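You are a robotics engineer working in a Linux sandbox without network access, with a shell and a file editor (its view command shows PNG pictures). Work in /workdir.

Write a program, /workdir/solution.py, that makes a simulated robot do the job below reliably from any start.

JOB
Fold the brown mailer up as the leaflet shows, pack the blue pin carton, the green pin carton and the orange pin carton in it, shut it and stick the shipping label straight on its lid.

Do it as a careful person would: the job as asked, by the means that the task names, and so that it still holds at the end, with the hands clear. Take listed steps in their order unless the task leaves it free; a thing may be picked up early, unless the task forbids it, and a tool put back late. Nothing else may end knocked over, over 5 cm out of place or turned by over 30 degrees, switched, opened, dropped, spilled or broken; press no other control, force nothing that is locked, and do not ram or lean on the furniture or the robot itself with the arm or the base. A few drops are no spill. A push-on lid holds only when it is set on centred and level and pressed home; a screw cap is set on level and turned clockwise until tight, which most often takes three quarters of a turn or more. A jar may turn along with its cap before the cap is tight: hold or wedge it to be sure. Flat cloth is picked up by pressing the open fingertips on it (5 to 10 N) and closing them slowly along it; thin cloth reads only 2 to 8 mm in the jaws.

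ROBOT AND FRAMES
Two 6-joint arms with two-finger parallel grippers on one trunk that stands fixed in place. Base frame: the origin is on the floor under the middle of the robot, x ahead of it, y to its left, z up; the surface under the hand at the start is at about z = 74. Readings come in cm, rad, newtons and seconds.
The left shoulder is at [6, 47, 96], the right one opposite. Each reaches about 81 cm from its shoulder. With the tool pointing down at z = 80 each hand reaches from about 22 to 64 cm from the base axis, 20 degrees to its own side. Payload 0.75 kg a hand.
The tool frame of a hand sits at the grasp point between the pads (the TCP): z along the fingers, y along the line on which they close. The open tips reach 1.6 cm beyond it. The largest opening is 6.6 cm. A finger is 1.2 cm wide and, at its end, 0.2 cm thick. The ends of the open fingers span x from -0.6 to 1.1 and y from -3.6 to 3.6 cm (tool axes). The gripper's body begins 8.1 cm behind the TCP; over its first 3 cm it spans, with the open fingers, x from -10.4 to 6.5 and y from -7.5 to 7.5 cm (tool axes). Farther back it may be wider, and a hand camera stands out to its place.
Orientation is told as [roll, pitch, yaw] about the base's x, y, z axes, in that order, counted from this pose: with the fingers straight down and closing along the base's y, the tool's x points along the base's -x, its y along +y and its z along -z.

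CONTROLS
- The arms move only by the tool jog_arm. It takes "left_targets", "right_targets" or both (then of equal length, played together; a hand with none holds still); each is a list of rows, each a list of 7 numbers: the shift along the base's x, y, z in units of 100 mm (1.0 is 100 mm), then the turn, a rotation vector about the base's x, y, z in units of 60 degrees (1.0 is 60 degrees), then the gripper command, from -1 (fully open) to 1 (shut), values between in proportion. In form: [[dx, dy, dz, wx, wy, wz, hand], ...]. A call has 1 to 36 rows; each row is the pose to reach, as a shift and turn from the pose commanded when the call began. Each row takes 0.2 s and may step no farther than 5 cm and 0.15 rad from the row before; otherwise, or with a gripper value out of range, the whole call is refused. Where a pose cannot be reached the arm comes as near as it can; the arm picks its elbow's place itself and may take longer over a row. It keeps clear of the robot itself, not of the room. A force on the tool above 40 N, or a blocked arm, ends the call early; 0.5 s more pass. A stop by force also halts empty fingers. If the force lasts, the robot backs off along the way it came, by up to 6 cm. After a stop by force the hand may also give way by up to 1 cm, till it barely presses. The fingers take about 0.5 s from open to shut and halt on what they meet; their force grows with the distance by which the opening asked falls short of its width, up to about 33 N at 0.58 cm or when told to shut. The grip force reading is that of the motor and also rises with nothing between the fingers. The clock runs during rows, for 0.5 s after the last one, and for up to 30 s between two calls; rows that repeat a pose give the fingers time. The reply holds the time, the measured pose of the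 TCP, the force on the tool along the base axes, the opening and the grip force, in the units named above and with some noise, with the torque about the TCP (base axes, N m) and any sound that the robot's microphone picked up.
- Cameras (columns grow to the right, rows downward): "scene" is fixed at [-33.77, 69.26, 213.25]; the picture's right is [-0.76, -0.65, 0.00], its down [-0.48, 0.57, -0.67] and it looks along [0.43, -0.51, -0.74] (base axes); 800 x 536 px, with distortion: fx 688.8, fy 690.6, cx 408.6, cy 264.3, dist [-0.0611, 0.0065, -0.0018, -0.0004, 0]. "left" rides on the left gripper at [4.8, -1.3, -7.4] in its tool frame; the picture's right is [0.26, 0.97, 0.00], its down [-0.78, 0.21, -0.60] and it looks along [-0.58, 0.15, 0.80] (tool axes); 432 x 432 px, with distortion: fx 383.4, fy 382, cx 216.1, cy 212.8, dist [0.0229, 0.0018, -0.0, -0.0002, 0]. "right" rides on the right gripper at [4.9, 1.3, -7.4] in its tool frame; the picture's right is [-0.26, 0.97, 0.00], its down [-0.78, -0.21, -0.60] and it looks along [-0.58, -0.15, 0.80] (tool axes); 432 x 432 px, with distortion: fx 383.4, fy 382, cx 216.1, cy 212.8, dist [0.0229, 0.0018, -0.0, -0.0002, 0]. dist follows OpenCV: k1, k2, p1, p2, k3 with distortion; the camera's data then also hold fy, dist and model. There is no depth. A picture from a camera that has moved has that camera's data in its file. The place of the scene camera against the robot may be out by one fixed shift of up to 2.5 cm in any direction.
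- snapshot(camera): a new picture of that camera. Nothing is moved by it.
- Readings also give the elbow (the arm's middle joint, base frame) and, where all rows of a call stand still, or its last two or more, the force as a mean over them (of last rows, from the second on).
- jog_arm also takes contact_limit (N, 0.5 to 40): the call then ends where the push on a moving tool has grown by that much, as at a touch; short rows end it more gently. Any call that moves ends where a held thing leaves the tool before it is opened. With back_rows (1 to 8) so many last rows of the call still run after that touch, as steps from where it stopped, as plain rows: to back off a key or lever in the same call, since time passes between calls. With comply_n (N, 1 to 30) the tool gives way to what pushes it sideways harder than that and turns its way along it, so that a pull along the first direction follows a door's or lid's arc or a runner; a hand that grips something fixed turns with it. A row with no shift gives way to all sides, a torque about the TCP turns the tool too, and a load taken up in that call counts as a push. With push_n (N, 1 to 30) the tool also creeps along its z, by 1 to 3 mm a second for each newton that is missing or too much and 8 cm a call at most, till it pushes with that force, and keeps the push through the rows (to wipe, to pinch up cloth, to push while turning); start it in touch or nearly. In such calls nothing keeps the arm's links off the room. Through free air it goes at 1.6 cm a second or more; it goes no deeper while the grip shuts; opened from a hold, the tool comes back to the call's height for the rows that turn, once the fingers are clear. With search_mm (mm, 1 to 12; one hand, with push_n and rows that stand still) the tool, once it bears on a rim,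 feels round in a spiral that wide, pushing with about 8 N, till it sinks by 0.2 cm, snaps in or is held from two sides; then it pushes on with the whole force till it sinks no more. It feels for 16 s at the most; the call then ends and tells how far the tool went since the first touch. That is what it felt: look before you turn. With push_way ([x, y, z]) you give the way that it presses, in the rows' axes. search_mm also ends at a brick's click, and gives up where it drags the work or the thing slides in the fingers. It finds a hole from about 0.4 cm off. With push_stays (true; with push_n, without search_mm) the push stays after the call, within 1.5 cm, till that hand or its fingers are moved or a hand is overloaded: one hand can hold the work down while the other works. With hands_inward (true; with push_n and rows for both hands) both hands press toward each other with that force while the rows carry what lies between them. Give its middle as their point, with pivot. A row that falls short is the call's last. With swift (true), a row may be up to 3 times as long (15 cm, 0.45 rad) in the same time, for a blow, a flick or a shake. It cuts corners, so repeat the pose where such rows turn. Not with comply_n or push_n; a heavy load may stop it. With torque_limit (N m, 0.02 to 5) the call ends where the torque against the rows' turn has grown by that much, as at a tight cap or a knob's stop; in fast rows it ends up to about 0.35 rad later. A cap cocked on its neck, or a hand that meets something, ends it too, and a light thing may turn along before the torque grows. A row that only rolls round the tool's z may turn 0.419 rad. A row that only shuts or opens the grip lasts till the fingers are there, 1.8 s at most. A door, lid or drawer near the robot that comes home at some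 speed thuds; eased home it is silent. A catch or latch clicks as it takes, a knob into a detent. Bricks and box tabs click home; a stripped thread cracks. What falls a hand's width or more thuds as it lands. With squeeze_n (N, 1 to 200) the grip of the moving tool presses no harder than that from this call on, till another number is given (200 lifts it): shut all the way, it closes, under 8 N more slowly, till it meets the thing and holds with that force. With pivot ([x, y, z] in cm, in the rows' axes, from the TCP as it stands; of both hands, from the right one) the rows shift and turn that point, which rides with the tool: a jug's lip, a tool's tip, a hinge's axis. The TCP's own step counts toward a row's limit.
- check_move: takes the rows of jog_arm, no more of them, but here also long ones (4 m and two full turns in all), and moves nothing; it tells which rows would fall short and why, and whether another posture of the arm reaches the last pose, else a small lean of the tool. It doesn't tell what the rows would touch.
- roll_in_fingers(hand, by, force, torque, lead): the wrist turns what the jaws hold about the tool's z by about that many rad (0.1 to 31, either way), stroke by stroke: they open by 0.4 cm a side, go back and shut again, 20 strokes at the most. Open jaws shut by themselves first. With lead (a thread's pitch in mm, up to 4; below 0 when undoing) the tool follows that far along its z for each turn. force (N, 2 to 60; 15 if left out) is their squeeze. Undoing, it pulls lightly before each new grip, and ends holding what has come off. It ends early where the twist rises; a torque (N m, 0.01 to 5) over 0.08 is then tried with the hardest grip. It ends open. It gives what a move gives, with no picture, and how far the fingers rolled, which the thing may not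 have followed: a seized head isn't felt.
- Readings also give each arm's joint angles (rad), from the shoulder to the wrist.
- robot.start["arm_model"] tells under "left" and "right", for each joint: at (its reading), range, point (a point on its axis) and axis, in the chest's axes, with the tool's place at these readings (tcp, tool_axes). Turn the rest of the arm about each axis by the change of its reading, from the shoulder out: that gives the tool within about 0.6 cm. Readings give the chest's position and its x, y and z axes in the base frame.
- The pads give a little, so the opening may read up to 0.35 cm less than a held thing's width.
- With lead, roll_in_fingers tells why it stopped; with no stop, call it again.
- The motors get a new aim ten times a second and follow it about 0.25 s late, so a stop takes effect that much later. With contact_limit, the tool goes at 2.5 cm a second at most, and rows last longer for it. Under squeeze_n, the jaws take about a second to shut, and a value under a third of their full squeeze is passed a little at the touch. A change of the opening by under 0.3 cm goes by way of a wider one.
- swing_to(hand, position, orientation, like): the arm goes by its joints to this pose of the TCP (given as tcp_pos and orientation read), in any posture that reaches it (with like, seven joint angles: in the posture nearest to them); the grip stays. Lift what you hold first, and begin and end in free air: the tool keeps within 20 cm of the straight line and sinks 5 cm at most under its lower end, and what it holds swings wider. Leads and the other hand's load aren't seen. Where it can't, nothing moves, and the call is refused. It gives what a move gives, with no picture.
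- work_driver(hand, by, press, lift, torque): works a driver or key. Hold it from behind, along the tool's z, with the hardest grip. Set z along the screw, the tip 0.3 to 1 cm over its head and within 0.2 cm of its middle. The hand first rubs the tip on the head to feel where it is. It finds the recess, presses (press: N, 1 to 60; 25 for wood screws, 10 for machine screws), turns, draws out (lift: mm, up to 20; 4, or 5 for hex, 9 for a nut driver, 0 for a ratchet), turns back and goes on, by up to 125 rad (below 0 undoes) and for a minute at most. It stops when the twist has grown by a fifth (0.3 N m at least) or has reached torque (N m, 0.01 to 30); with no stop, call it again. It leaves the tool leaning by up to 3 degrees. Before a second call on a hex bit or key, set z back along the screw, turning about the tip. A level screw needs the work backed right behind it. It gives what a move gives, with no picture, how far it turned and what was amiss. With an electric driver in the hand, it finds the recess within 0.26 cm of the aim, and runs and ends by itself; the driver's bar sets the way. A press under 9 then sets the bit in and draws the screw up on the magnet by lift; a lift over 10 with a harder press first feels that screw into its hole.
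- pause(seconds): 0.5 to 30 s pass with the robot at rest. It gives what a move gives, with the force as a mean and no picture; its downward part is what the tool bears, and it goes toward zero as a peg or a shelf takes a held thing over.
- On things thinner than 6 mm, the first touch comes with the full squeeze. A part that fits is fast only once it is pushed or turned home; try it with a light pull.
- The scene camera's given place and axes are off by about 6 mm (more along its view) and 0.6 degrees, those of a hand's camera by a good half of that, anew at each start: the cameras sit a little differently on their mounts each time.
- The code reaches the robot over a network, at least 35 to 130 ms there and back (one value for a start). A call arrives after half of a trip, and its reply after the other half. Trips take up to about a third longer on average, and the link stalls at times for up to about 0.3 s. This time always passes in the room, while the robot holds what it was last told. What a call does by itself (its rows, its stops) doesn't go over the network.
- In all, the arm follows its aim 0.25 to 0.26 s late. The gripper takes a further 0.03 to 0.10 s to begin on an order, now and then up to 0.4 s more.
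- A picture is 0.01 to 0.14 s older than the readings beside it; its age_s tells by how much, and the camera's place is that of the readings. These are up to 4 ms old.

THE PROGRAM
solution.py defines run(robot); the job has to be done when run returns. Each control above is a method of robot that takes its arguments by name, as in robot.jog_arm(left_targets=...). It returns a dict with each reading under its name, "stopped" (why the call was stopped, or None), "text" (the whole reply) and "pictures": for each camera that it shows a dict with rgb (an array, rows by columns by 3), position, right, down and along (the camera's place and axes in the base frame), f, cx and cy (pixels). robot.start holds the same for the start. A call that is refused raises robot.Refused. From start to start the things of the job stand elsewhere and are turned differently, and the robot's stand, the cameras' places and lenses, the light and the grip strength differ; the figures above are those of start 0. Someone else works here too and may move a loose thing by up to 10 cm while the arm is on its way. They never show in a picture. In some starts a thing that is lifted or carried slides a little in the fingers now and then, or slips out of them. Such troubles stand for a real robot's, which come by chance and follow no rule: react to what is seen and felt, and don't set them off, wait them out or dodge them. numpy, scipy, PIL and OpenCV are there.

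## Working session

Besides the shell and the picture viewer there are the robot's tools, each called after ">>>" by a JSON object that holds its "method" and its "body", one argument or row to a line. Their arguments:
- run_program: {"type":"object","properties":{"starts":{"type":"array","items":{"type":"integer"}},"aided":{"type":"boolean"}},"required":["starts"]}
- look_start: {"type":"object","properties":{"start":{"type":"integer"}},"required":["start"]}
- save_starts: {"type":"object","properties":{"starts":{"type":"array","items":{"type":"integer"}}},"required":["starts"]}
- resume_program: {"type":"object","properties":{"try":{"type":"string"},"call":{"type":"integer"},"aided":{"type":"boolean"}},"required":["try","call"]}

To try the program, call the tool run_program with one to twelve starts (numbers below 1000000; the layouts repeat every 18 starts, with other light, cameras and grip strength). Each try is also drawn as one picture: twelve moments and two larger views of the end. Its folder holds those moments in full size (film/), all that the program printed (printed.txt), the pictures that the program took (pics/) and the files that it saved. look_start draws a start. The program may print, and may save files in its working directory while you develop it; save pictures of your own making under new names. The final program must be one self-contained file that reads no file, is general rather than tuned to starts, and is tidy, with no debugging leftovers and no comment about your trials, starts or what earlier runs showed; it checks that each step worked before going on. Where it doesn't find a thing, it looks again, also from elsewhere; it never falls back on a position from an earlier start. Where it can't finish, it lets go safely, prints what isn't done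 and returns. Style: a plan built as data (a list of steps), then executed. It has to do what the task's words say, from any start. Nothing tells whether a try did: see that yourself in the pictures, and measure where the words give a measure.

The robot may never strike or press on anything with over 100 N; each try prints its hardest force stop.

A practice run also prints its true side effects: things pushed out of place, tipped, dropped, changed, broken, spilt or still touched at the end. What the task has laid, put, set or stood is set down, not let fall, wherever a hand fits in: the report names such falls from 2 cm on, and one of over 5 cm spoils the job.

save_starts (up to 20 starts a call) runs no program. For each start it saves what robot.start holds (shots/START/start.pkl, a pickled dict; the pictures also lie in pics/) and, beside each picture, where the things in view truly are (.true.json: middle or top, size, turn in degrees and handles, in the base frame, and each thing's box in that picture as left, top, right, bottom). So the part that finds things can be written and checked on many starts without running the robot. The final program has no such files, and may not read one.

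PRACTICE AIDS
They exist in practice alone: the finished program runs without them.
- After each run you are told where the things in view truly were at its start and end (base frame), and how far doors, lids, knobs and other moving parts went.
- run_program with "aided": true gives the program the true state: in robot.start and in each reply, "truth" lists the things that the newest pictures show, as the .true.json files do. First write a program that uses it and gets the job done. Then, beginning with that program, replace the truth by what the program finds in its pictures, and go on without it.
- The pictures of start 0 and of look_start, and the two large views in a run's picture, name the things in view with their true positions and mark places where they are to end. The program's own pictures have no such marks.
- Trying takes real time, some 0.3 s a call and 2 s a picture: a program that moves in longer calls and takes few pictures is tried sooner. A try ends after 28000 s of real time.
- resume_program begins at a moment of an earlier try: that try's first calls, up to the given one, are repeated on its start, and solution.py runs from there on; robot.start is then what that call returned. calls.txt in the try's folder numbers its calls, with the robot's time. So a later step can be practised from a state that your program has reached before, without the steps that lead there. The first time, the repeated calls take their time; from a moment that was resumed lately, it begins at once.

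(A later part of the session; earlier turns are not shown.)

```bash
cd /workdir; D=$(ls -d runs/* | tail -1); cat $D/out.txt | cut -c1-190
```

```text
[1]  l err [ 0.05 -0.01 -0.05] rot [ 0.   0.2 -0.1] F [ 2.8 -2.6  1. ] w 0.0[1]  r err [-0.08 -0.12 -0.34] rot [-0.  -0.2  0.3] F [3.6 1.8 0.3] w 0.0[4]  l err [-0.44 -0.12 -0.06] rot [ 0.1 
[12] above r err [-0.02  0.1  -0.07] rot [-0.  -0.   0.2] F [ 1.9  1.  -1.2] w 0.0  S  ([34.5, -1.0, 74.1], 2.0, 0) 
[14] touch dz=0.02 r err [-0.12 -0.01 -0.02] rot [-0.1 -0.1 -0.1] F [ 3.4  1.6 -1.6] w 0.0  S  ([34.5, -1.0, 74.1], 2.0, 0) 
[15] edge r err [ 0.03 -1.7  -0.03] rot [-0.7  0.6 -1.4] F [ -9.4 -16.3  17.8] w 0.0  S  ([34.4, -0.9, 74.1], 2.0, 0) 
r 8.995820319382982
[16] load r err [-0.56  0.93  0.12] rot [-0.  -0.3  1.2] F [ 2.7  2.2 -1.6] w 0.0  S  ([34.4, -0.9, 74.1], 2.0, 0) 
[18] 20 r err [-0.57  1.08 -0.  ] rot [ 0.3 -0.1  1.5] F [ 0.8 -0.6 -2.5] w 0.0  S  ([34.4, -0.9, 74.1], 2.0, 0) 
[20] 40 r err [-0.49  0.73 -0.14] rot [ 0.1 -0.   1. ] F [-0.2 -1.6 -4. ] w 0.0  S  ([34.4, -0.9, 74.1], 2.0, 0) 
[22] 55 r err [-0.48  0.54 -0.28] rot [ 0.2 -0.3  0.5] F [-1.8 -1.4 -1.2] w 0.0  S  ([34.4, -0.9, 74.1], 2.0, 0) 
[24] 70 r err [-0.47  0.09 -0.43] rot [-0.2 -0.1  0.4] F [-2.2 -2.7  1.1] w 0.0  S  ([34.4, -0.9, 74.1], 2.0, 0) 
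[25] off r err [-0.04 -0.16 -0.25] rot [-0.2 -0.3 -0.2] F [-0.2  0.2 -2.5] w 0.0  S  ([34.4, -0.9, 74.1], 2.0, 0) 
  S  ([34.4, -0.9, 74.1], 2.0, 0) 
[30] above r err [-0.24  0.12 -0.34] rot [-0.2  0.2  0.3] F [ 3.1  2.2 -2.2] w 0.0  S  ([34.4, -0.9, 74.1], 2.0, 0) 
[33] touch dz=-0.07 r err [-0.15  0.23 -0.  ] rot [ 0.1 -0.2  0.4] F [1.2 1.  1. ] w 0.0  S  ([34.4, -0.9, 74.1], 2.0, 0) 
[34] edge r err [ 0.18 -0.77 -0.03] rot [-0.5  0.3 -0.4] F [-5.2 -7.9  7.6] w 0.0  S  ([34.4, -0.9, 74.1], 2.0, 0) 
r 5.574351068575856
[35] load r err [-0.11  0.51 -0.03] rot [ 0.2 -0.4  0.4] F [ 5.9 -1.4 -0.6] w 0.0  S  ([34.3, -0.8, 74.1], 2.0, 0) 
[37] 20 r err [-1.45  1.75 -0.19] rot [0.4 0.1 2.1] F [-0.4 -0.7 -1.3] w 0.0  S  ([34.3, -0.7, 74.1], 2.0, 0) Rbe=1
[39] 40 r err [-1.4   1.44 -0.29] rot [ 0.2 -0.   1.8] F [-2.  -2.3  0.1] w 0.0  S  ([34.3, -0.7, 74.1], 2.0, 0) Rbe=1
[41] 60 r err [-1.06  0.98 -0.38] rot [0.  0.2 1.3] F [-4.4 -4.3  0.7] w 0.0  S  ([34.3, -0.7, 74.1], 2.0, 0) Rbe=1
[43] 80 r err [-0.71  0.39 -0.6 ] rot [-0.4  0.3  0.7] F [-3.7 -3.9  0.9] w 0.0  S  ([34.3, -0.7, 74.1], 2.0, 0) Rbe=1
[44] off r err [-0.34  0.23 -0.41] rot [-0.4  0.1  0.4] F [-0.6  0.9 -2.4] w 0.0  S  ([34.3, -0.7, 74.1], 2.0, 0) Rbe=1
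  S  ([34.3, -0.7, 74.1], 2.0, 0) Rbe=1
[49] above r err [0.04 0.16 0.01] rot [ 0.2 -0.3  0.2] F [3.1 1.9 0.7] w 0.0  S  ([34.3, -0.7, 74.1], 2.0, 0) Rbe=1
[51] touch dz=-0.02 r err [-0.04  0.05 -0.  ] rot [-0.1  0.1  0.2] F [-1.6 -1.   0.4] w 0.0  S  ([34.3, -0.7, 74.1], 2.0, 0) Rbe=1
[52] edge r err [ 0.4  -1.   -0.01] rot [-0.5  0.1 -0.5] F [-6.2 -5.2  4.2] w 0.0  S  ([34.3, -0.7, 74.1], 2.0, 0) Rbe=1
r 6.918097551126155
[53] load r err [-0.2   0.84 -0.01] rot [ 0.5 -0.7  1.3] F [ 8.1  0.2 -0.3] w 0.0  S  ([34.3, -0.7, 74.1], 3.0, 0) Rbe=1
[55] 20 r err [-1.76  2.63 -0.53] rot [0.1 0.4 2.8] F [ 0.5 -0.5 -1.6] w 0.0  S  ([34.4, -0.7, 74.1], 4.0, 0) Rbe=1
[57] 40 r err [-1.67  1.88 -0.9 ] rot [0.  0.7 2.3] F [-0.1 -0.9 -2.8] w 0.0  S  ([34.4, -0.7, 74.1], 4.0, 0) Rbe=1
[59] 55 r err [-1.38  1.54 -0.63] rot [-0.   0.5  1.8] F [-5.3 -2.9  0.7] w 0.0  S  ([34.4, -0.7, 74.1], 4.0, 0) Rbe=1
[60] off r err [ 0.12  0.   -0.41] rot [-0.3  0.   0.6] F [ 6.5  4.4 -1.7] w 0.0  S  ([34.4, -0.7, 74.1], 4.0, 0) Rbe=1
  S  ([34.4, -0.7, 74.1], 4.0, 0) Rbe=1
```

```bash
cd /workdir; ls; ls dev runs; cat dev/kin.py; cat dev/core1.py
```

```text
dev
mont.py
pics
runs
shots
solution.py
start0
dev:
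cam0.py
core0.py
core1.py
e1.py
e2.py
e3.py
e4.py
kin.py
outline.py
sag.py

runs:
002_start7
003_start7
004_start3
004_start7
005_start7
006_start7
007_start7
import numpy as np
import cv2
from scipy.spatial.transform import Rotation as Rot

HANDS = ('left', 'right')
SIDE = {'left': 1.0, 'right': -1.0}
DOWN = np.diag([-1.0, 1.0, -1.0])
LINK_TO_TOOL = np.array([[0.0, 0, 1], [0, 1, 0], [-1, 0, 0]])
Q_LOW = np.array([-3.054, -1.815, 0.035, -3.054, -1.832, -3.054])
Q_HIGH = np.array([3.054, 1.221, 3.106, 3.054, 2.199, 3.054])
UPPER, BEND, FORE, WRIST = np.hypot(6, 30), np.arctan2(6, 30), 30.0, 19.97


def rx(a):
    c, s = np.cos(a), np.sin(a)
    return np.array([[1, 0, 0], [0, c, -s], [0, s, c]])


def ry(a):
    c, s = np.cos(a), np.sin(a)
    return np.array([[c, 0, s], [0, 1, 0], [-s, 0, c]])


def rz(a):
    c, s = np.cos(a), np.sin(a)
    return np.array([[c, -s, 0], [s, c, 0], [0, 0, 1]])


def turn(w):
    return cv2.Rodrigues(np.asarray(w, float))[0]


def rotvec(R):
    return Rot.from_matrix(R).as_rotvec()


def unit(v):
    v = np.asarray(v, float)
    return v / np.linalg.norm(v)


def pose(p, R=np.eye(3)):
    T = np.eye(4)
    T[:3, :3], T[:3, 3] = R, p
    return T


def inv(T):
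    return pose(-T[:3, :3].T @ T[:3, 3], T[:3, :3].T)


def apply(T, pts):
    return np.asarray(pts, float) @ T[:3, :3].T + T[:3, 3]


def from_rpy(o):
    return rz(o[2]) @ ry(o[1]) @ rx(o[0]) @ DOWN


def forward(hand, q, links=False):
    s = -SIDE[hand]
    shoulder = np.array([6.0, -47.0 * s, 96.0])
    A = rz(s * q[0])
    elbow = shoulder + A @ ry(q[1] + BEND) @ [0, 0, UPPER]
    B = A @ ry(q[1] + q[2] - np.pi / 2)
    wrist = elbow + B[:, 0] * FORE
    R = B @ rx(s * q[3]) @ ry(q[4]) @ rx(s * q[5]) @ LINK_TO_TOOL
    T = pose(wrist + R[:, 2] * WRIST, R)
    return (T, shoulder, elbow, wrist) if links else T


def inverse(hand, T):
    s = -SIDE[hand]
    d = T[:3, 3] - T[:3, 2] * WRIST - [6.0, -47.0 * s, 96.0]
    az, r, n = np.arctan2(d[1], d[0]), np.hypot(d[0], d[1]), np.linalg.norm(d)
    c = (UPPER ** 2 + n * n - FORE ** 2) / (2 * UPPER * n)
    if abs(c) > 1:
        return None
    up = np.arctan2(r, d[2]) - np.arccos(c)
    fore = np.arctan2(UPPER * np.cos(up) - d[2], r - UPPER * np.sin(up))
    W = (rz(az) @ ry(fore)).T @ T[:3, :3] @ LINK_TO_TOOL.T
    return np.array([s * az, up - BEND, fore + np.pi / 2 - up + BEND,
                     s * np.arctan2(W[1, 0], -W[2, 0]), np.arccos(np.clip(W[0, 0], -1, 1)),
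                     s * np.arctan2(W[0, 1], W[0, 2])])
import pickle, builtins
np.set_printoptions(precision=2,suppress=True,linewidth=200)
_out=open('out.txt','w')
def print(*a,**k): builtins.print(*a,file=_out,flush=True,**k)
KP=np.array([55.,265,250,65,130,15])
DEAD=np.radians([0.3,0.55,0.4,0.17,0.1,0.33])
OFF={'right':np.radians([-1.2,0.5,-1.0,3.2,-0.7,1.2]),'left':np.radians([0,-0.6,1.2,0,-1.0,-1.0])}
def jac(h,q):
    T=forward(h,q); J=np.zeros((6,6))
    for j in range(6):
        d=np.zeros(6);d[j]=1e-5;U=forward(h,q+d); J[:3,j]=(U[:3,3]-T[:3,3])/1e-3; J[3:,j]=rotvec(U[:3,:3]@T[:3,:3].T)/1e-5
    return J
def sag(h,q):
    T,sh,el,wr=forward(h,q,True); J=jac(h,q); c=T[:3,3]-T[:3,2]*10
    t=np.array([np.cross(c-o,[0,0,7.0])@J[3:,j]/100 for j,o in enumerate([sh,sh,el,wr,wr,wr])])*[1,1,1.4,1.1,0.75,1]
    t[1]+=np.cross(el-sh,[0,0,5.5])@J[3:,1]/100
    return t/KP
def between(A,B,t):
    return pose(A[:3,3]+t*(B[:3,3]-A[:3,3]),turn(t*rotvec(B[:3,:3]@A[:3,:3].T))@A[:3,:3])
def tool(z,y):
    z=unit(z); y=unit(np.asarray(y,float)-z*np.dot(y,z)); return np.c_[np.cross(y,z),y,z]
class Rig:
    def __init__(s,robot):
        s.robot=robot; s.log=[]; s.read(robot.start)
        s.cmd={h:pose(forward(h,s.q[h]+sag(h,s.q[h]))[:3,3],DOWN) for h in HANDS}
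        s.bias={h:np.zeros(6) for h in HANDS}
        s.aim={h:s.at[h].copy() for h in HANDS}
        s.play={h:np.zeros(6) for h in HANDS}
        s.load={h:np.zeros(3) for h in HANDS}
        s.grip={h:1-2*min(robot.start[h+'_grip_width']/6.6,1) for h in HANDS}
        s.log.append(('start',None,robot.start))
    def read(s,r):
        s.last=r
        s.raw={h:pose(r[h+'_tcp_pos'],from_rpy(r[h+'_orientation'])) for h in HANDS}
        s.q={h:inverse(h,s.raw[h]) for h in HANDS}
        s.at={h:forward(h,s.q[h]+OFF[h]) for h in HANDS}
        s.force={h:np.array(r[h+'_ft_force']) for h in HANDS}
    def go(s,step=3.0,ang=0.1,hold=0,grip=None,push=None,opts={},**paths):
        grip=grip or {}; push=push or {}
        paths={h:(p if isinstance(p,list) else [p]) for h,p in paths.items()}
        for h in list(grip)+list(push): paths.setdefault(h,[s.aim[h]]*max([1]+[len(p) for p in paths.values()]))
        n=len(next(iter(paths.values()))); rows={h:[] for h in paths}; prev={h:s.aim[h] for h in paths}
        for i in range(n):
            k=max(int(max(np.linalg.norm(p[i][:3,3]-prev[h][:3,3])/step,np.linalg.norm(rotvec(p[i][:3,:3]@prev[h][:3,:3].T))/ang)-1e-9)+1 for h,p in paths.items())
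            for h,p in paths.items():
                rows[h]+=[between(prev[h],p[i],(j+1)/k) for j in range(k)]; prev[h]=p[i]
        for h in rows:
            rows[h]+=[rows[h][-1]]*hold
            q0=inverse(h,s.aim[h]); out=[]; F0=s.load[h]; F1=np.array(push.get(h,F0),float)
            for i,T in enumerate(rows[h]):
                q=inverse(h,T)
                if q is None or (q<Q_LOW).any() or (q>Q_HIGH).any(): raise Exception(f'unreachable {h} {T[:3,3]} {q}')
                s.play[h]=np.clip(s.play[h]+3*(q-q0),-DEAD,DEAD); q0=q
                F=F0+(F1-F0)*min(1,(i+1)/3 if len(rows[h])>2 else 1)
                out.append(forward(h,q-OFF[h]+s.play[h]+sag(h,q)+s.bias[h]+(jac(h,q)[:3].T@F/KP if F.any() else 0)))
            s.aim[h]=rows[h][-1]; rows[h]=out; s.load[h]=F1
        s.grip.update(grip)
        N=len(next(iter(rows.values())))
        for a in range(0,N,36):
            kw={h+'_targets':[[float(x) for x in np.r_[(T[:3,3]-s.cmd[h][:3,3])/10,rotvec(T[:3,:3]@s.cmd[h][:3,:3].T)/np.radians(60),s.grip[h]]] for T in rows[h][a:a+36]] for h in rows}
            r=s.robot.jog_arm(**kw,**opts); s.read(r)
            for h in rows: s.cmd[h]=rows[h][a:a+36][-1]
            s.log.append(('jog',{h:s.cmd[h].copy() for h in HANDS},r))
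            extra=[l for l in r['text'].split('\n') if not l.startswith(('left_','right_','chest','clock','left joints','right joints','stops so'))]
            if extra: print('   !',len(s.log)-1,extra)
            if r['stopped'] or any('out of reach' in k for k in r):
                for h in rows: s.cmd[h]=s.raw[h].copy(); s.aim[h]=s.at[h].copy(); s.play[h]*=0; s.load[h]=np.zeros(3)
                return False
        return True
    def settle(s,h,n=2,tol=0.1):
        for i in range(n):
            if np.linalg.norm(s.at[h][:3,3]-s.aim[h][:3,3])<tol: break
            e=inverse(h,s.aim[h])-OFF[h]-s.q[h]
            s.bias[h]+=e*0.9; s.play[h]=np.clip(s.play[h]+2*e,-DEAD,DEAD); s.go(**{h:s.aim[h]})
    def touch(s,h,F,depth=0.5):
        T=s.aim[h].copy()
        for i in range(4):
            T=T.copy(); T[2,3]-=depth if i==0 else 0.3
            s.go(**{h:T},step=0.4,hold=1)
            if s.at[h][2,3]-T[2,3]>0.25: break
        T=T.copy(); T[2,3]=s.at[h][2,3]
        s.go(**{h:T},push={h:[0,0,-F]})
        return T
    def snap(s,c):
        r=s.robot.snapshot(camera=c); s.last=dict(s.last,**r); s.log.append(('snap',{h:s.cmd[h].copy() for h in HANDS},s.last)); return r['pictures'][c]
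    def show(s,h,tag=''):
        print(f'[{len(s.log)-1}]',tag,h[0],'err',s.at[h][:3,3]-s.aim[h][:3,3],'rot',np.degrees(rotvec(s.at[h][:3,:3]@s.aim[h][:3,:3].T)).round(1),'F',s.force[h],'w',s.last[h+'_grip_width'],end='')
    def save(s): pickle.dump(s.log,open('log.pkl','wb'))
CAM={'left':pose([4.87,-1.3,-7.36],np.array([[0.256,-0.776,-0.577],[0.967,0.206,0.153],[0,-0.597,0.802]])),
     'right':pose([4.87,1.27,-7.44],np.array([[-0.256,-0.776,-0.577],[0.967,-0.206,-0.153],[0,-0.597,0.802]]))}
for _h in CAM: CAM[_h][:3,:3]=Rot.from_matrix(CAM[_h][:3,:3]).as_matrix()
def look(h,eye,at,down):
    z=unit(np.array(at,float)-eye); y=unit(np.array(down,float)-z*np.dot(down,z))
    return pose(eye,np.c_[np.cross(y,z),y,z])@inv(CAM[h])
TIP=np.array([0.25,0,1.6])
def tip(p,R,off=TIP): return pose(np.asarray(p,float)-R@off,R)
SHORT={'front wall':'F','back wall':'B','lid':'Lid','tuck flap':'T'}
for _s in('left','right'):
    for _n,_k in(('outer wall','o'),('wall top','t'),('inner wall','i'),('front ear','fe'),('back ear','be'),('lid wing','w')): SHORT[_s+' '+_n]=_s[0].upper()+_k
def truth(g):
    return {t['name']:t for t in g.last.get('truth',[])}
def state(g,tag=''):
    t=truth(g); m=t.get('brown mailer')
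    print('  S',tag,m and (m['centre'],m['yaw']+90,m['tilt']),' '.join(f"{k}={t['brown mailer '+n]['now']:.0f}" for n,k in SHORT.items() if 'brown mailer '+n in t and abs(t['brown mailer '+n]['now'])>0.5))
def boxpose(g):
    m=truth(g)['brown mailer']; return pose([m['centre'][0],m['centre'][1],74.0],rz(np.radians(m['yaw']+90)))
def run(robot):
    g=Rig(robot)
    try: body(g)
    finally: g.save()
```

```bash
cd /workdir; cat dev/e4.py; cat dev/cam0.py; cat dev/outline.py; ls runs/007*; ls start0/pics
```

```text
def edgefold(g,h,B,hinge,out,L,a1,R,F=6,follow=0.0,off=TIP,stages=(20,40,55,70)):
    hinge=np.array(hinge,float); out=np.array(out,float); up=np.array([0,0,1.]); ax=np.cross(out,up)
    P=lambda r,z: B@tip(hinge+out*r+up*z,R,off)
    g.go(**{h:P(L+1.2,6)}); g.go(**{h:P(L+1.2,0.4)},step=1); g.settle(h); g.show(h,'above'); state(g)
    T=g.touch(h,2,0.7); dz=T[2,3]-P(0,0)[2,3]; g.show(h,f'touch dz={dz:.2f}'); state(g)
    o=B[:3,:3]@out
    g.go(**{h:P(L-0.6,dz)},step=0.3,hold=1); g.show(h,'edge'); state(g)
    r=L-0.6+(g.at[h][:3,3]-g.aim[h][:3,3])@o; print('r',r)
    g.go(**{h:P(r,dz)},push={h:-F*o+[0,0,-2]}); g.show(h,'load'); state(g)
    a0=0
    for a in stages:
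        for b in np.linspace(a0,a,3)[1:]:
            t=np.radians(b); Rr=turn(ax*t); d=Rr@out
            g.go(**{h:B@tip(hinge+up*(0.15+dz)+Rr@(out*r-up*0.15),turn(ax*t*follow)@R,off)},push={h:-F*(B[:3,:3]@d)},step=0.6)
        a0=a; g.show(h,a); state(g)
    g.go(**{h:B@tip(hinge+up*(0.15+dz)+Rr@(out*(r+3)),turn(ax*t*follow)@R,off)},push={h:[0,0,0]},step=1); g.show(h,'off'); state(g)
    g.go(**{h:pose(g.aim[h][:3,3]+[0,0,5],g.aim[h][:3,:3])}); state(g)
def body(g):
    g.go(left=pose([34,30,95],DOWN),right=pose([36,-30,95],DOWN),grip={'left':1,'right':1}); g.show('left'); g.show('right')
    g.snap('scene'); B=boxpose(g)
    Rl=tool([0,-0.3,-1],[1,0,0])
    g.go(left=B@tip([0,5,8],Rl)); g.go(left=B@tip([0,5,0.7],Rl),step=1); g.show('left'); g.settle('left'); g.show('left'); g.touch('left',12,0.7); g.show('left'); state(g)
    edgefold(g,'right',B,[0,-18.3,0],[0,-1,0],7.9,70,tool([0,0.2,-1],[0,1,0]),follow=0.2)
    edgefold(g,'right',B,[8.8,-10.5,0],[0,-1,0],5.4,70,tool([0,0.2,-1],[0,1,0]),follow=0.2,stages=(20,40,60,80))
    edgefold(g,'right',B,[19.4,-9.7,0],[0,-1,0],6.5,70,tool([0,0.3,-1],[0,1,0]),follow=0.0,stages=(20,40,55))
    g.snap('scene')
from kin import *
import pickle
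np.set_printoptions(precision=2,suppress=True,linewidth=200)
def campose(c): 
    return pose(c['position'],Rot.from_matrix(np.c_[c['right'],c['down'],c['along']]).as_matrix())
def proj(c,T,P):
    X=apply(inv(T),P); x=X[...,0]/X[...,2]; y=X[...,1]/X[...,2]
    k1,k2,p1,p2,k3=c['dist']; r=x*x+y*y; d=1+r*(k1+r*(k2+r*k3))
    return np.stack([c['f']*(x*d+2*p1*x*y+p2*(r+2*x*x))+c['cx'],c['fy']*(y*d+p1*(r+2*y*y)+2*p2*x*y)+c['cy']],-1)
def rectify(c,T,B,u0=-15,u1=33,v0=-29,v1=29,s=20,z=0.15):
    U,V=np.meshgrid(u1-np.arange(int((u1-u0)*s))/s,v1-np.arange(int((v1-v0)*s))/s,indexing='ij')
    P=apply(B,np.stack([U,V,U*0+z],-1)); m=proj(c,T,P).astype(np.float32)
    return cv2.remap(c['rgb'],m[...,0],m[...,1],cv2.INTER_CUBIC)
def jac(h,q):
    T=forward(h,q); J=np.zeros((6,6))
    for j in range(6):
        d=np.zeros(6);d[j]=1e-5;U=forward(h,q+d); J[:3,j]=(U[:3,3]-T[:3,3])/1e-3; J[3:,j]=rotvec(U[:3,:3]@T[:3,:3].T)/1e-5
    return J
from cam0 import *
from scipy.optimize import least_squares
from scipy.ndimage import map_coordinates, gaussian_filter
from PIL import Image
half=[(-12.95,0),(-12.95,10.55),(-12.75,10.55),(-12.75,13.3),(-11.3,15.75),(-6.3,15.75),(-5.8,15.75),(-5.8,18.13),(-5.35,18.13),(-5.35,26.0),(5.35,26.0),(5.35,18.13),(5.8,18.13),(5.8,15.75),(11.3,15.75),(12.75,13.3),(12.75,10.55),(13.2,10.2),(13.8,11.9),(15.4,14.1),(17.9,16.05),(20.9,16.05),(23.1,9.7),(23.8,9.7),(23.8,9.2),(28.4,9.2),(29.8,8.6),(30.4,7.2),(30.4,0)]
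poly=np.array(half+[(u,-v) for u,v in half[::-1][1:-1]])
def samples(poly,step=0.4):
    P=[];N=[]
    for a,b in zip(poly,np.roll(poly,-1,0)):
        L=np.linalg.norm(b-a)
        if L<1: continue
        d=(b-a)/L
        for t in np.arange(0.3,L-0.29,step): P.append(a+d*t);N.append([-d[1],d[0]])
    return np.array(P),np.array(N)
P,N=samples(poly)
for su in(1,-1):
  for sv in(1,-1):
    sl=np.array([(1.8,10.0),(4.15,10.0),(4.15,10.45),(1.8,10.45)])*[su,sv]
    if su*sv<0: sl=sl[::-1]
    p,n=samples(sl,0.2); P=np.r_[P,p]; N=np.r_[N,n]
P=np.c_[P,P[:,0]*0+0.15];N=np.c_[N,N[:,0]*0]
def fit(c,B):
    T0=campose(c); im=gaussian_filter(c['rgb'].astype(float),(0.7,0.7,0)); x=np.zeros(6)
    TT=lambda x: pose(T0[:3,3]+x[:3],turn(x[3:]/57.3)@T0[:3,:3])
    W=apply(B,P);W2=apply(B,P+0.1*N)
    for rad in (25,15,8,4,3,2):
        a=proj(c,TT(x),W); n=proj(c,TT(x),W2)-a; t=proj(c,TT(x),apply(B,P+0.1*np.cross(N,[0,0,1])))-a
        m=np.c_[-t[:,1],t[:,0]]; m/=np.linalg.norm(m,axis=1)[:,None]; n=m*np.sign((m*n).sum(1))[:,None]
        ok=(a>3).all(1)&(a<[im.shape[1]-4,im.shape[0]-4]).all(1)
        s=np.arange(-rad-2,rad+2.01,0.25); Q=a[:,None]+s[None,:,None]*n[:,None]
        C=np.stack([map_coordinates(im[...,k],[Q[...,1],Q[...,0]],order=1,mode='nearest') for k in range(3)],-1)
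        br=(C[...,0]-C[...,2])/(C.sum(-1)+30)
        G=(C[:,4:-12,0]-C[:,12:-4,0])*(br[:,:-16]>0.08)*(br[:,16:]<0.08)*(C[:,16:].sum(-1)>170)
        k=G.argmax(1); ok&=G.max(1)>10; tgt=Q[np.arange(len(k)),k+8]
        f=lambda x: np.r_[((proj(c,TT(x),W[ok])-tgt[ok])*n[ok]).sum(1),x[:3]/1.0,x[3:]/3]
        x=least_squares(f,x,loss='cauchy',f_scale=max(rad/5,0.5)).x
    return TT(x),x,np.median(np.abs(f(x))),ok.sum()
if __name__=='__main__':
    log=pickle.load(open('/workdir/runs/003_start7/log.pkl','rb'))
    S=[r for k,c,r in log if k=='snap'][-17:]
    B=pose([34.5,-1,74.15],rz(np.radians(2.3)))
    acc=[]
    for r in S:
        h=list(r['pictures'])[0]; c=r['pictures'][h]; T,x,e,n=fit(c,B)
        if h!='scene':
            Tm=pose(r[h+'_tcp_pos'],from_rpy(r[h+'_orientation'])); Tt=T@inv(campose(c))@Tm
            print(h,x,round(e,2),n,'tcp',Tt[:3,3]-Tm[:3,3],'rot tool',np.degrees(rotvec(Tm[:3,:3].T@Tt[:3,:3])),np.degrees(inverse(h,Tt)-inverse(h,Tm)))
            im=rectify(c,T,B,s=30); acc+=[im[:,:900].copy(),np.roll(im[:,::-1],1,1)[:,:900].copy()]
        else: print(x,e,n)
    A=np.array(acc); M=np.zeros(A.shape[1:],np.uint8)
    for i in range(0,A.shape[1],40):
        a=A[:,i:i+40].astype(np.float32); a[a.sum(-1)<170]=np.nan; M[i:i+40]=np.nan_to_num(np.nanmedian(a,0))
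    Image.fromarray(M).save('../pics/blank.png')
    for u in range(-15,34,1): cv2.line(M,(0,(33-u)*30),(2000,(33-u)*30),(255,0,0) if u%5==0 else (150,150,255),1)
    for v in range(0,29,1): cv2.line(M,((29-v)*30,0),((29-v)*30,2000),(255,0,0) if v%5==0 else (150,150,255),1)
    Image.fromarray(M).save('../pics/a.png')
    for r in S:
        for t in r['truth']:
            if 'tuck' in t['name']: print(t, apply(inv(B),t['pivot']),apply(inv(B),t['centre']))
calls.txt
film
film.png
log.pkl
out.txt
pics
printed.txt
solution.py
000_left.json
000_left.png
000_right.json
000_right.png
000_scene.json
000_scene.png
```

View /workdir/start0/pics/000_scene.png

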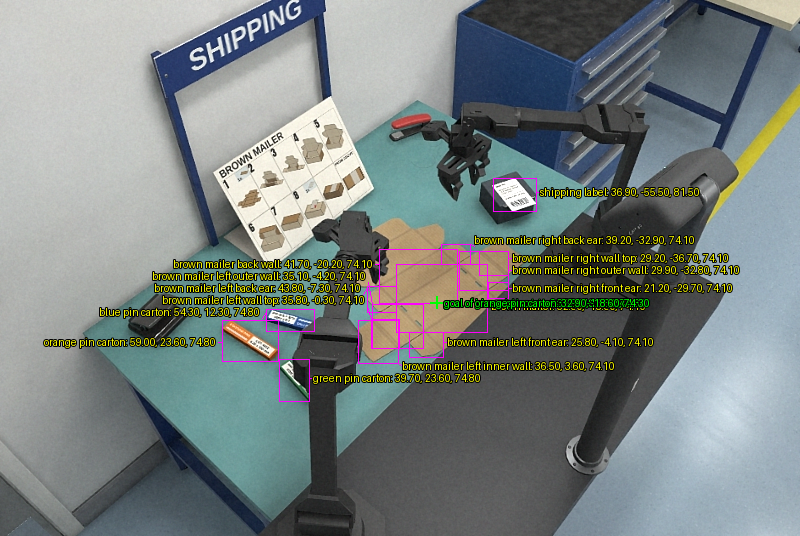

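View /workdir/runs/007_start7/film.png

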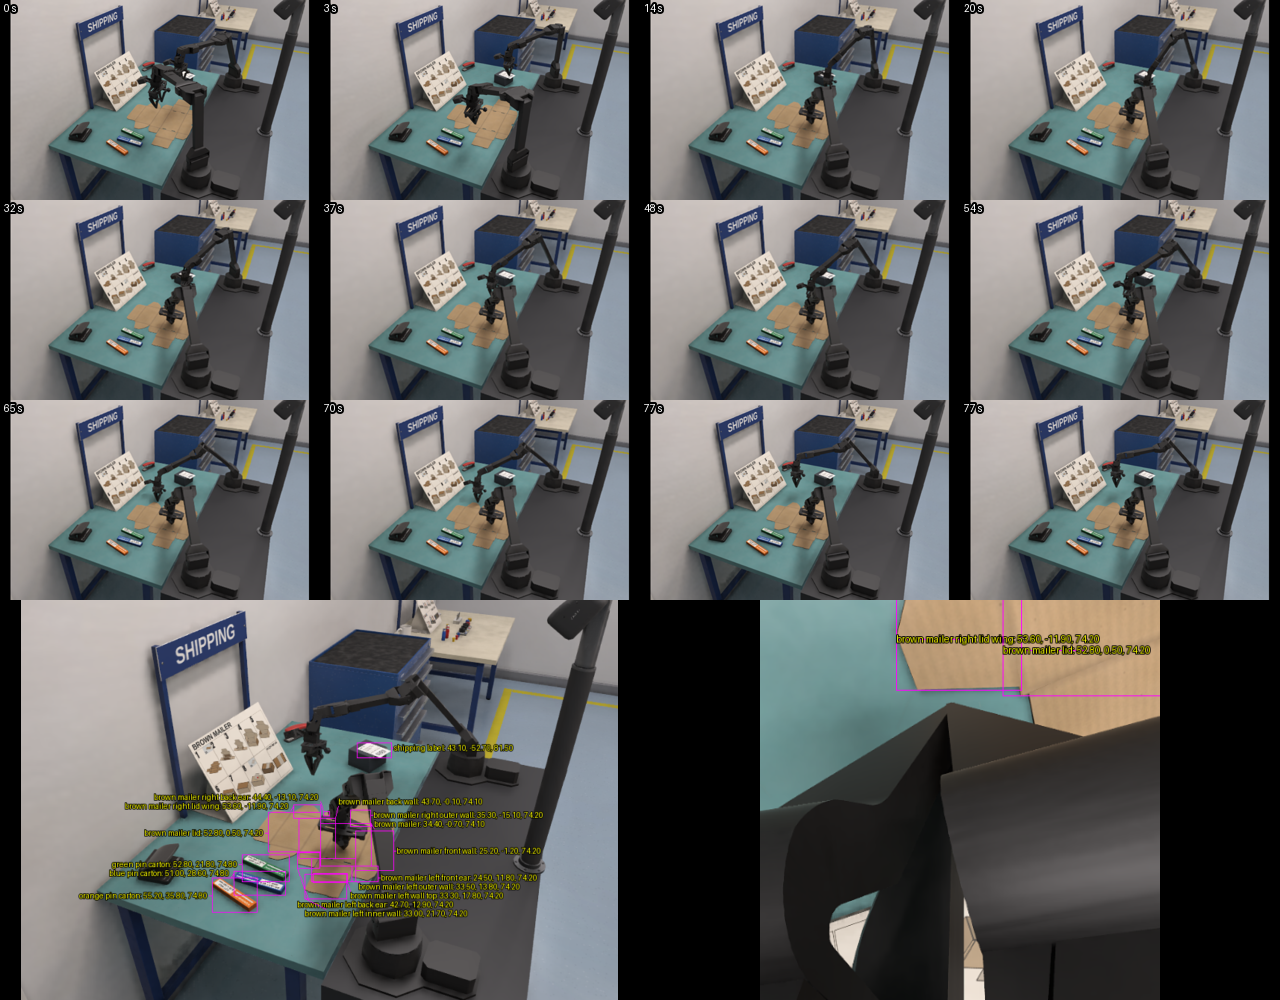

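```bash
cd /workdir; cat runs/007_start7/out.txt; ls pics; cat dev/e3.py; cat runs/006_start7/out.txt
```

```text
[1]  l err [ 0.05 -0.01 -0.05] rot [ 0.   0.2 -0.1] F [ 2.8 -2.6  1. ] w 0.0[1]  r err [-0.08 -0.12 -0.34] rot [-0.  -0.2  0.3] F [3.6 1.8 0.3] w 0.0[4]  l err [-0.44 -0.12 -0.06] rot [ 0.1 -0.1 -0.5] F [-1.4  0.6  1.6] w 0.0[6]  l err [ 0.05 -0.15  0.01] rot [-0.1 -0.2  0.3] F [0.4 0.1 1.2] w 0.0[8]  l err [ 0.07 -0.31 -0.01] rot [-0.5 -0.5  0.3] F [ 2.7 -3.6  4.7] w 0.0  S  ([34.5, -1.0, 74.1], 2.0, 0) 
[12] above r err [-0.02  0.1  -0.07] rot [-0.  -0.   0.2] F [ 1.9  1.  -1.2] w 0.0  S  ([34.5, -1.0, 74.1], 2.0, 0) 
[14] touch dz=0.02 r err [-0.12 -0.01 -0.02] rot [-0.1 -0.1 -0.1] F [ 3.4  1.6 -1.6] w 0.0  S  ([34.5, -1.0, 74.1], 2.0, 0) 
[15] edge r err [ 0.03 -1.7  -0.03] rot [-0.7  0.6 -1.4] F [ -9.4 -16.3  17.8] w 0.0  S  ([34.4, -0.9, 74.1], 2.0, 0) 
r 8.995820319382982
[16] load r err [-0.56  0.93  0.12] rot [-0.  -0.3  1.2] F [ 2.7  2.2 -1.6] w 0.0  S  ([34.4, -0.9, 74.1], 2.0, 0) 
[18] 20 r err [-0.57  1.08 -0.  ] rot [ 0.3 -0.1  1.5] F [ 0.8 -0.6 -2.5] w 0.0  S  ([34.4, -0.9, 74.1], 2.0, 0) 
[20] 40 r err [-0.49  0.73 -0.14] rot [ 0.1 -0.   1. ] F [-0.2 -1.6 -4. ] w 0.0  S  ([34.4, -0.9, 74.1], 2.0, 0) 
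[22] 55 r err [-0.48  0.54 -0.28] rot [ 0.2 -0.3  0.5] F [-1.8 -1.4 -1.2] w 0.0  S  ([34.4, -0.9, 74.1], 2.0, 0) 
[24] 70 r err [-0.47  0.09 -0.43] rot [-0.2 -0.1  0.4] F [-2.2 -2.7  1.1] w 0.0  S  ([34.4, -0.9, 74.1], 2.0, 0) 
[25] off r err [-0.04 -0.16 -0.25] rot [-0.2 -0.3 -0.2] F [-0.2  0.2 -2.5] w 0.0  S  ([34.4, -0.9, 74.1], 2.0, 0) 
  S  ([34.4, -0.9, 74.1], 2.0, 0) 
[30] above r err [-0.24  0.12 -0.34] rot [-0.2  0.2  0.3] F [ 3.1  2.2 -2.2] w 0.0  S  ([34.4, -0.9, 74.1], 2.0, 0) 
[33] touch dz=-0.07 r err [-0.15  0.23 -0.  ] rot [ 0.1 -0.2  0.4] F [1.2 1.  1. ] w 0.0  S  ([34.4, -0.9, 74.1], 2.0, 0) 
[34] edge r err [ 0.18 -0.77 -0.03] rot [-0.5  0.3 -0.4] F [-5.2 -7.9  7.6] w 0.0  S  ([34.4, -0.9, 74.1], 2.0, 0) 
r 5.574351068575856
[35] load r err [-0.11  0.51 -0.03] rot [ 0.2 -0.4  0.4] F [ 5.9 -1.4 -0.6] w 0.0  S  ([34.3, -0.8, 74.1], 2.0, 0) 
[37] 20 r err [-1.45  1.75 -0.19] rot [0.4 0.1 2.1] F [-0.4 -0.7 -1.3] w 0.0  S  ([34.3, -0.7, 74.1], 2.0, 0) Rbe=1
[39] 40 r err [-1.4   1.44 -0.29] rot [ 0.2 -0.   1.8] F [-2.  -2.3  0.1] w 0.0  S  ([34.3, -0.7, 74.1], 2.0, 0) Rbe=1
[41] 60 r err [-1.06  0.98 -0.38] rot [0.  0.2 1.3] F [-4.4 -4.3  0.7] w 0.0  S  ([34.3, -0.7, 74.1], 2.0, 0) Rbe=1
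[43] 80 r err [-0.71  0.39 -0.6 ] rot [-0.4  0.3  0.7] F [-3.7 -3.9  0.9] w 0.0  S  ([34.3, -0.7, 74.1], 2.0, 0) Rbe=1
[44] off r err [-0.34  0.23 -0.41] rot [-0.4  0.1  0.4] F [-0.6  0.9 -2.4] w 0.0  S  ([34.3, -0.7, 74.1], 2.0, 0) Rbe=1
  S  ([34.3, -0.7, 74.1], 2.0, 0) Rbe=1
[49] above r err [0.04 0.16 0.01] rot [ 0.2 -0.3  0.2] F [3.1 1.9 0.7] w 0.0  S  ([34.3, -0.7, 74.1], 2.0, 0) Rbe=1
[51] touch dz=-0.02 r err [-0.04  0.05 -0.  ] rot [-0.1  0.1  0.2] F [-1.6 -1.   0.4] w 0.0  S  ([34.3, -0.7, 74.1], 2.0, 0) Rbe=1
[52] edge r err [ 0.4  -1.   -0.01] rot [-0.5  0.1 -0.5] F [-6.2 -5.2  4.2] w 0.0  S  ([34.3, -0.7, 74.1], 2.0, 0) Rbe=1
r 6.918097551126155
[53] load r err [-0.2   0.84 -0.01] rot [ 0.5 -0.7  1.3] F [ 8.1  0.2 -0.3] w 0.0  S  ([34.3, -0.7, 74.1], 3.0, 0) Rbe=1
[55] 20 r err [-1.76  2.63 -0.53] rot [0.1 0.4 2.8] F [ 0.5 -0.5 -1.6] w 0.0  S  ([34.4, -0.7, 74.1], 4.0, 0) Rbe=1
[57] 40 r err [-1.67  1.88 -0.9 ] rot [0.  0.7 2.3] F [-0.1 -0.9 -2.8] w 0.0  S  ([34.4, -0.7, 74.1], 4.0, 0) Rbe=1
[59] 55 r err [-1.38  1.54 -0.63] rot [-0.   0.5  1.8] F [-5.3 -2.9  0.7] w 0.0  S  ([34.4, -0.7, 74.1], 4.0, 0) Rbe=1
[60] off r err [ 0.12  0.   -0.41] rot [-0.3  0.   0.6] F [ 6.5  4.4 -1.7] w 0.0  S  ([34.4, -0.7, 74.1], 4.0, 0) Rbe=1
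  S  ([34.4, -0.7, 74.1], 4.0, 0) Rbe=1
a.png
blank.png
leaf.png
m0.png
m1.png
m2.png
def body(g):
    g.go(left=pose([34,38,95],DOWN),right=pose([36,-36,95],DOWN),grip={'right':1,'left':1})
    for h,P in (('right',[45,-28,74]),('left',[34,4,74.3])):
        P=np.array(P)
        g.go(**{h:tip(P+[0,0,10],DOWN)}); g.go(**{h:tip(P+[0,0,1.5],DOWN)},step=1); g.show(h)
        for d in (-1,-.5,0,0.5,1,1.5,2,3,4,5,6):
            g.go(**{h:tip(P-[0,0,d],DOWN)},step=0.5,hold=2); g.show(h,f'd={d} z={g.at[h][2,3]-1.6:.2f}')
            if g.force[h][2]>20: break
        if h=='right':
          for x,y in ((1,0),(2,0),(3,0),(0,0),(0,1),(0,2),(0,3),(0,0)):
            g.go(**{h:tip(P+[x,y,-d],DOWN)},step=0.5,hold=2); g.show(h,f'x={x,y}')
        else:
          for x,y in ((1,0),(2,0),(3,0),(4,0),(0,0),(0,1),(0,2),(0,3),(0,0)):
            g.go(**{h:tip(P+[x,y,-d],DOWN)},step=0.5,hold=2); g.show(h,f'x={x,y}'); state(g)
        g.go(**{h:tip(P+[0,0,10],DOWN)},step=1)
[5]  l err [-0.52  0.2   0.14] rot [-0.1  1.6 -0.8] F [-0.6  1.4 21.3] w 0.0  S  ([34.6, -1.1, 74.1], 2.0, 0) 
[8]  r err [-0.58 -0.36  0.3 ] rot [ 0.7  0.8 -0.1] F [-0.9  0.4  1.7] w 6.59  S  ([34.6, -1.1, 74.1], 2.0, 0) 
[10] -26.5 r err [-0.46 -0.33  0.29] rot [ 0.5  0.7 -0.4] F [-3.4 -1.6  1. ] w 6.59  S  ([34.6, -1.1, 74.1], 2.0, 0) 
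[11] -26 r err [-0.61 -0.35  0.24] rot [ 0.4  0.6 -0.1] F [-2.  -2.3  1.2] w 6.59  S  ([34.6, -1.1, 74.1], 2.0, 0) 
[12] -25.5 r err [-0.34 -0.81  0.06] rot [ 0.2  0.7 -0.7] F [-3.5 -6.   2.2] w 6.59  S  ([34.6, -1.1, 74.1], 2.0, 0) 
[13] -25 r err [-0.28 -1.3   0.04] rot [ 0.1  0.9 -1.2] F [-3.5 -9.9  4.3] w 6.59  S  ([34.6, -1.1, 74.1], 2.0, 0) 
[14] -24.5 r err [-0.15 -1.73  0.04] rot [-0.1  1.  -1.6] F [ -5.5 -13.6   7.7] w 6.59  S  ([34.6, -1.1, 74.1], 2.0, 0) 
[16] 0.3 r err [-0.14 -1.72 -0.12] rot [-0.5  0.8 -1.6] F [ -1.2 -10.9  -3.2] w 6.59  S  ([34.6, -1.1, 74.1], 2.0, 0) Ro=1
[17] 0.6 r err [-0.09 -1.69 -0.22] rot [-0.6  1.  -1.7] F [ -1.3 -12.4  -3.2] w 6.59  S  ([34.6, -1.1, 74.1], 2.0, 0) Ro=1
[18] 1 r err [-0.08 -1.7  -0.1 ] rot [-0.5  0.9 -1.5] F [ -1.  -11.4  -2.2] w 6.59  S  ([34.6, -1.1, 74.1], 2.0, 0) Rt=3 Ri=3
[19] 1.5 r err [-0.06 -1.71 -0.12] rot [-0.5  1.  -1.6] F [ -1.2 -10.8  -1.8] w 6.59  S  ([34.6, -1.0, 74.1], 2.0, 0) Rt=5 Ri=5
[20] 2 r err [ 0.06 -1.69 -0.05] rot [-0.3  0.6 -1.6] F [ -1.9 -12.4  -1.3] w 6.59  S  ([34.7, -1.0, 74.1], 3.0, 0) Rt=7 Ri=7
[21] 3 r err [-0.4  -0.26  0.33] rot [ 0.8  0.5 -0.2] F [-1.5 -2.1 -2.3] w 6.59  S  ([34.7, -1.0, 74.1], 3.0, 0) 
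[24]  r err [-0.11  0.06  0.43] rot [ 0.8  0.6 -0.5] F [-1.   0.3 -2.5] w 6.59  S  ([34.7, -1.0, 74.1], 3.0, 0) 
[27]  r err [-0.44 -0.12  0.25] rot [ 0.8  0.5 -0.7] F [-1.6  0.1  2.5] w 6.59  S  ([34.7, -1.0, 74.1], 3.0, 0) 
[29] -26.5 r err [-0.18 -0.67  0.15] rot [ 0.7  0.9 -1.5] F [-3.5 -7.4  7.3] w 6.57  S  ([34.7, -1.0, 74.1], 3.0, 0) 
[30] -26 r err [-0.43 -0.31  0.15] rot [ 0.6  0.9 -0.9] F [-1.8 -1.2  1.8] w 6.59  S  ([34.7, -1.0, 74.1], 3.0, 0) 
[31] -25.5 r err [-0.37 -0.81  0.13] rot [ 0.6  1.1 -1.2] F [-4.1 -9.4  7.4] w 6.57  S  ([34.7, -1.0, 74.1], 3.0, 0) 
[32] -25 r err [-0.31 -1.3   0.1 ] rot [ 0.5  1.4 -1.6] F [ -7.3 -15.7  13.4] w 6.55  S  ([34.7, -1.0, 74.1], 3.0, 0) 
[33] -24.5 r err [-0.24 -1.83  0.07] rot [ 0.3  1.7 -2.1] F [-12.5 -24.   21.3] w 6.53  S  ([34.7, -1.0, 74.1], 3.0, 0) 
[35] 0.3 r err [-0.06 -1.65 -0.21] rot [-0.3  1.3 -2.4] F [ -1.1 -12.6  -1.9] w 6.59  S  ([34.8, -0.9, 74.1], 3.0, 0) 
[36] 0.6 r err [ 0.16 -1.6  -0.12] rot [-0.2  0.6 -2.4] F [  0.3 -11.9  -3.6] w 6.59  S  ([34.8, -0.8, 74.1], 3.0, 0) Rt=1 Ri=1
[37] 1 r err [ 0.24 -1.61 -0.05] rot [-0.2  0.7 -2.5] F [  0.7 -11.4  -2.5] w 6.59  S  ([34.9, -0.8, 74.1], 3.0, 0) Rt=3 Ri=3
[38] 1.5 r err [ 0.3  -1.59  0.05] rot [-0.2  0.7 -2.6] F [  0.1 -10.8  -1.9] w 6.59  S  ([34.9, -0.8, 74.1], 4.0, 0) Rt=5 Ri=6
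[39] 2 r err [ 0.35 -1.62 -0.  ] rot [-0.1  0.6 -2.6] F [  0.3 -12.   -0.5] w 6.59  S  ([34.9, -0.8, 74.1], 4.0, 0) Rt=6 Ri=7
[40] 3 r err [ 0.42 -1.59  0.14] rot [ 0.1  0.4 -2.7] F [  0.2 -12.3   1.1] w 6.59  S  ([34.9, -0.8, 74.1], 4.0, 0) Rt=10 Ri=12
[43]  r err [-0.3  -0.1   0.55] rot [ 1.   0.8 -0.7] F [-0.9 -0.5 -3.4] w 6.59  S  ([34.9, -0.8, 74.1], 4.0, 0) Ro=1
```

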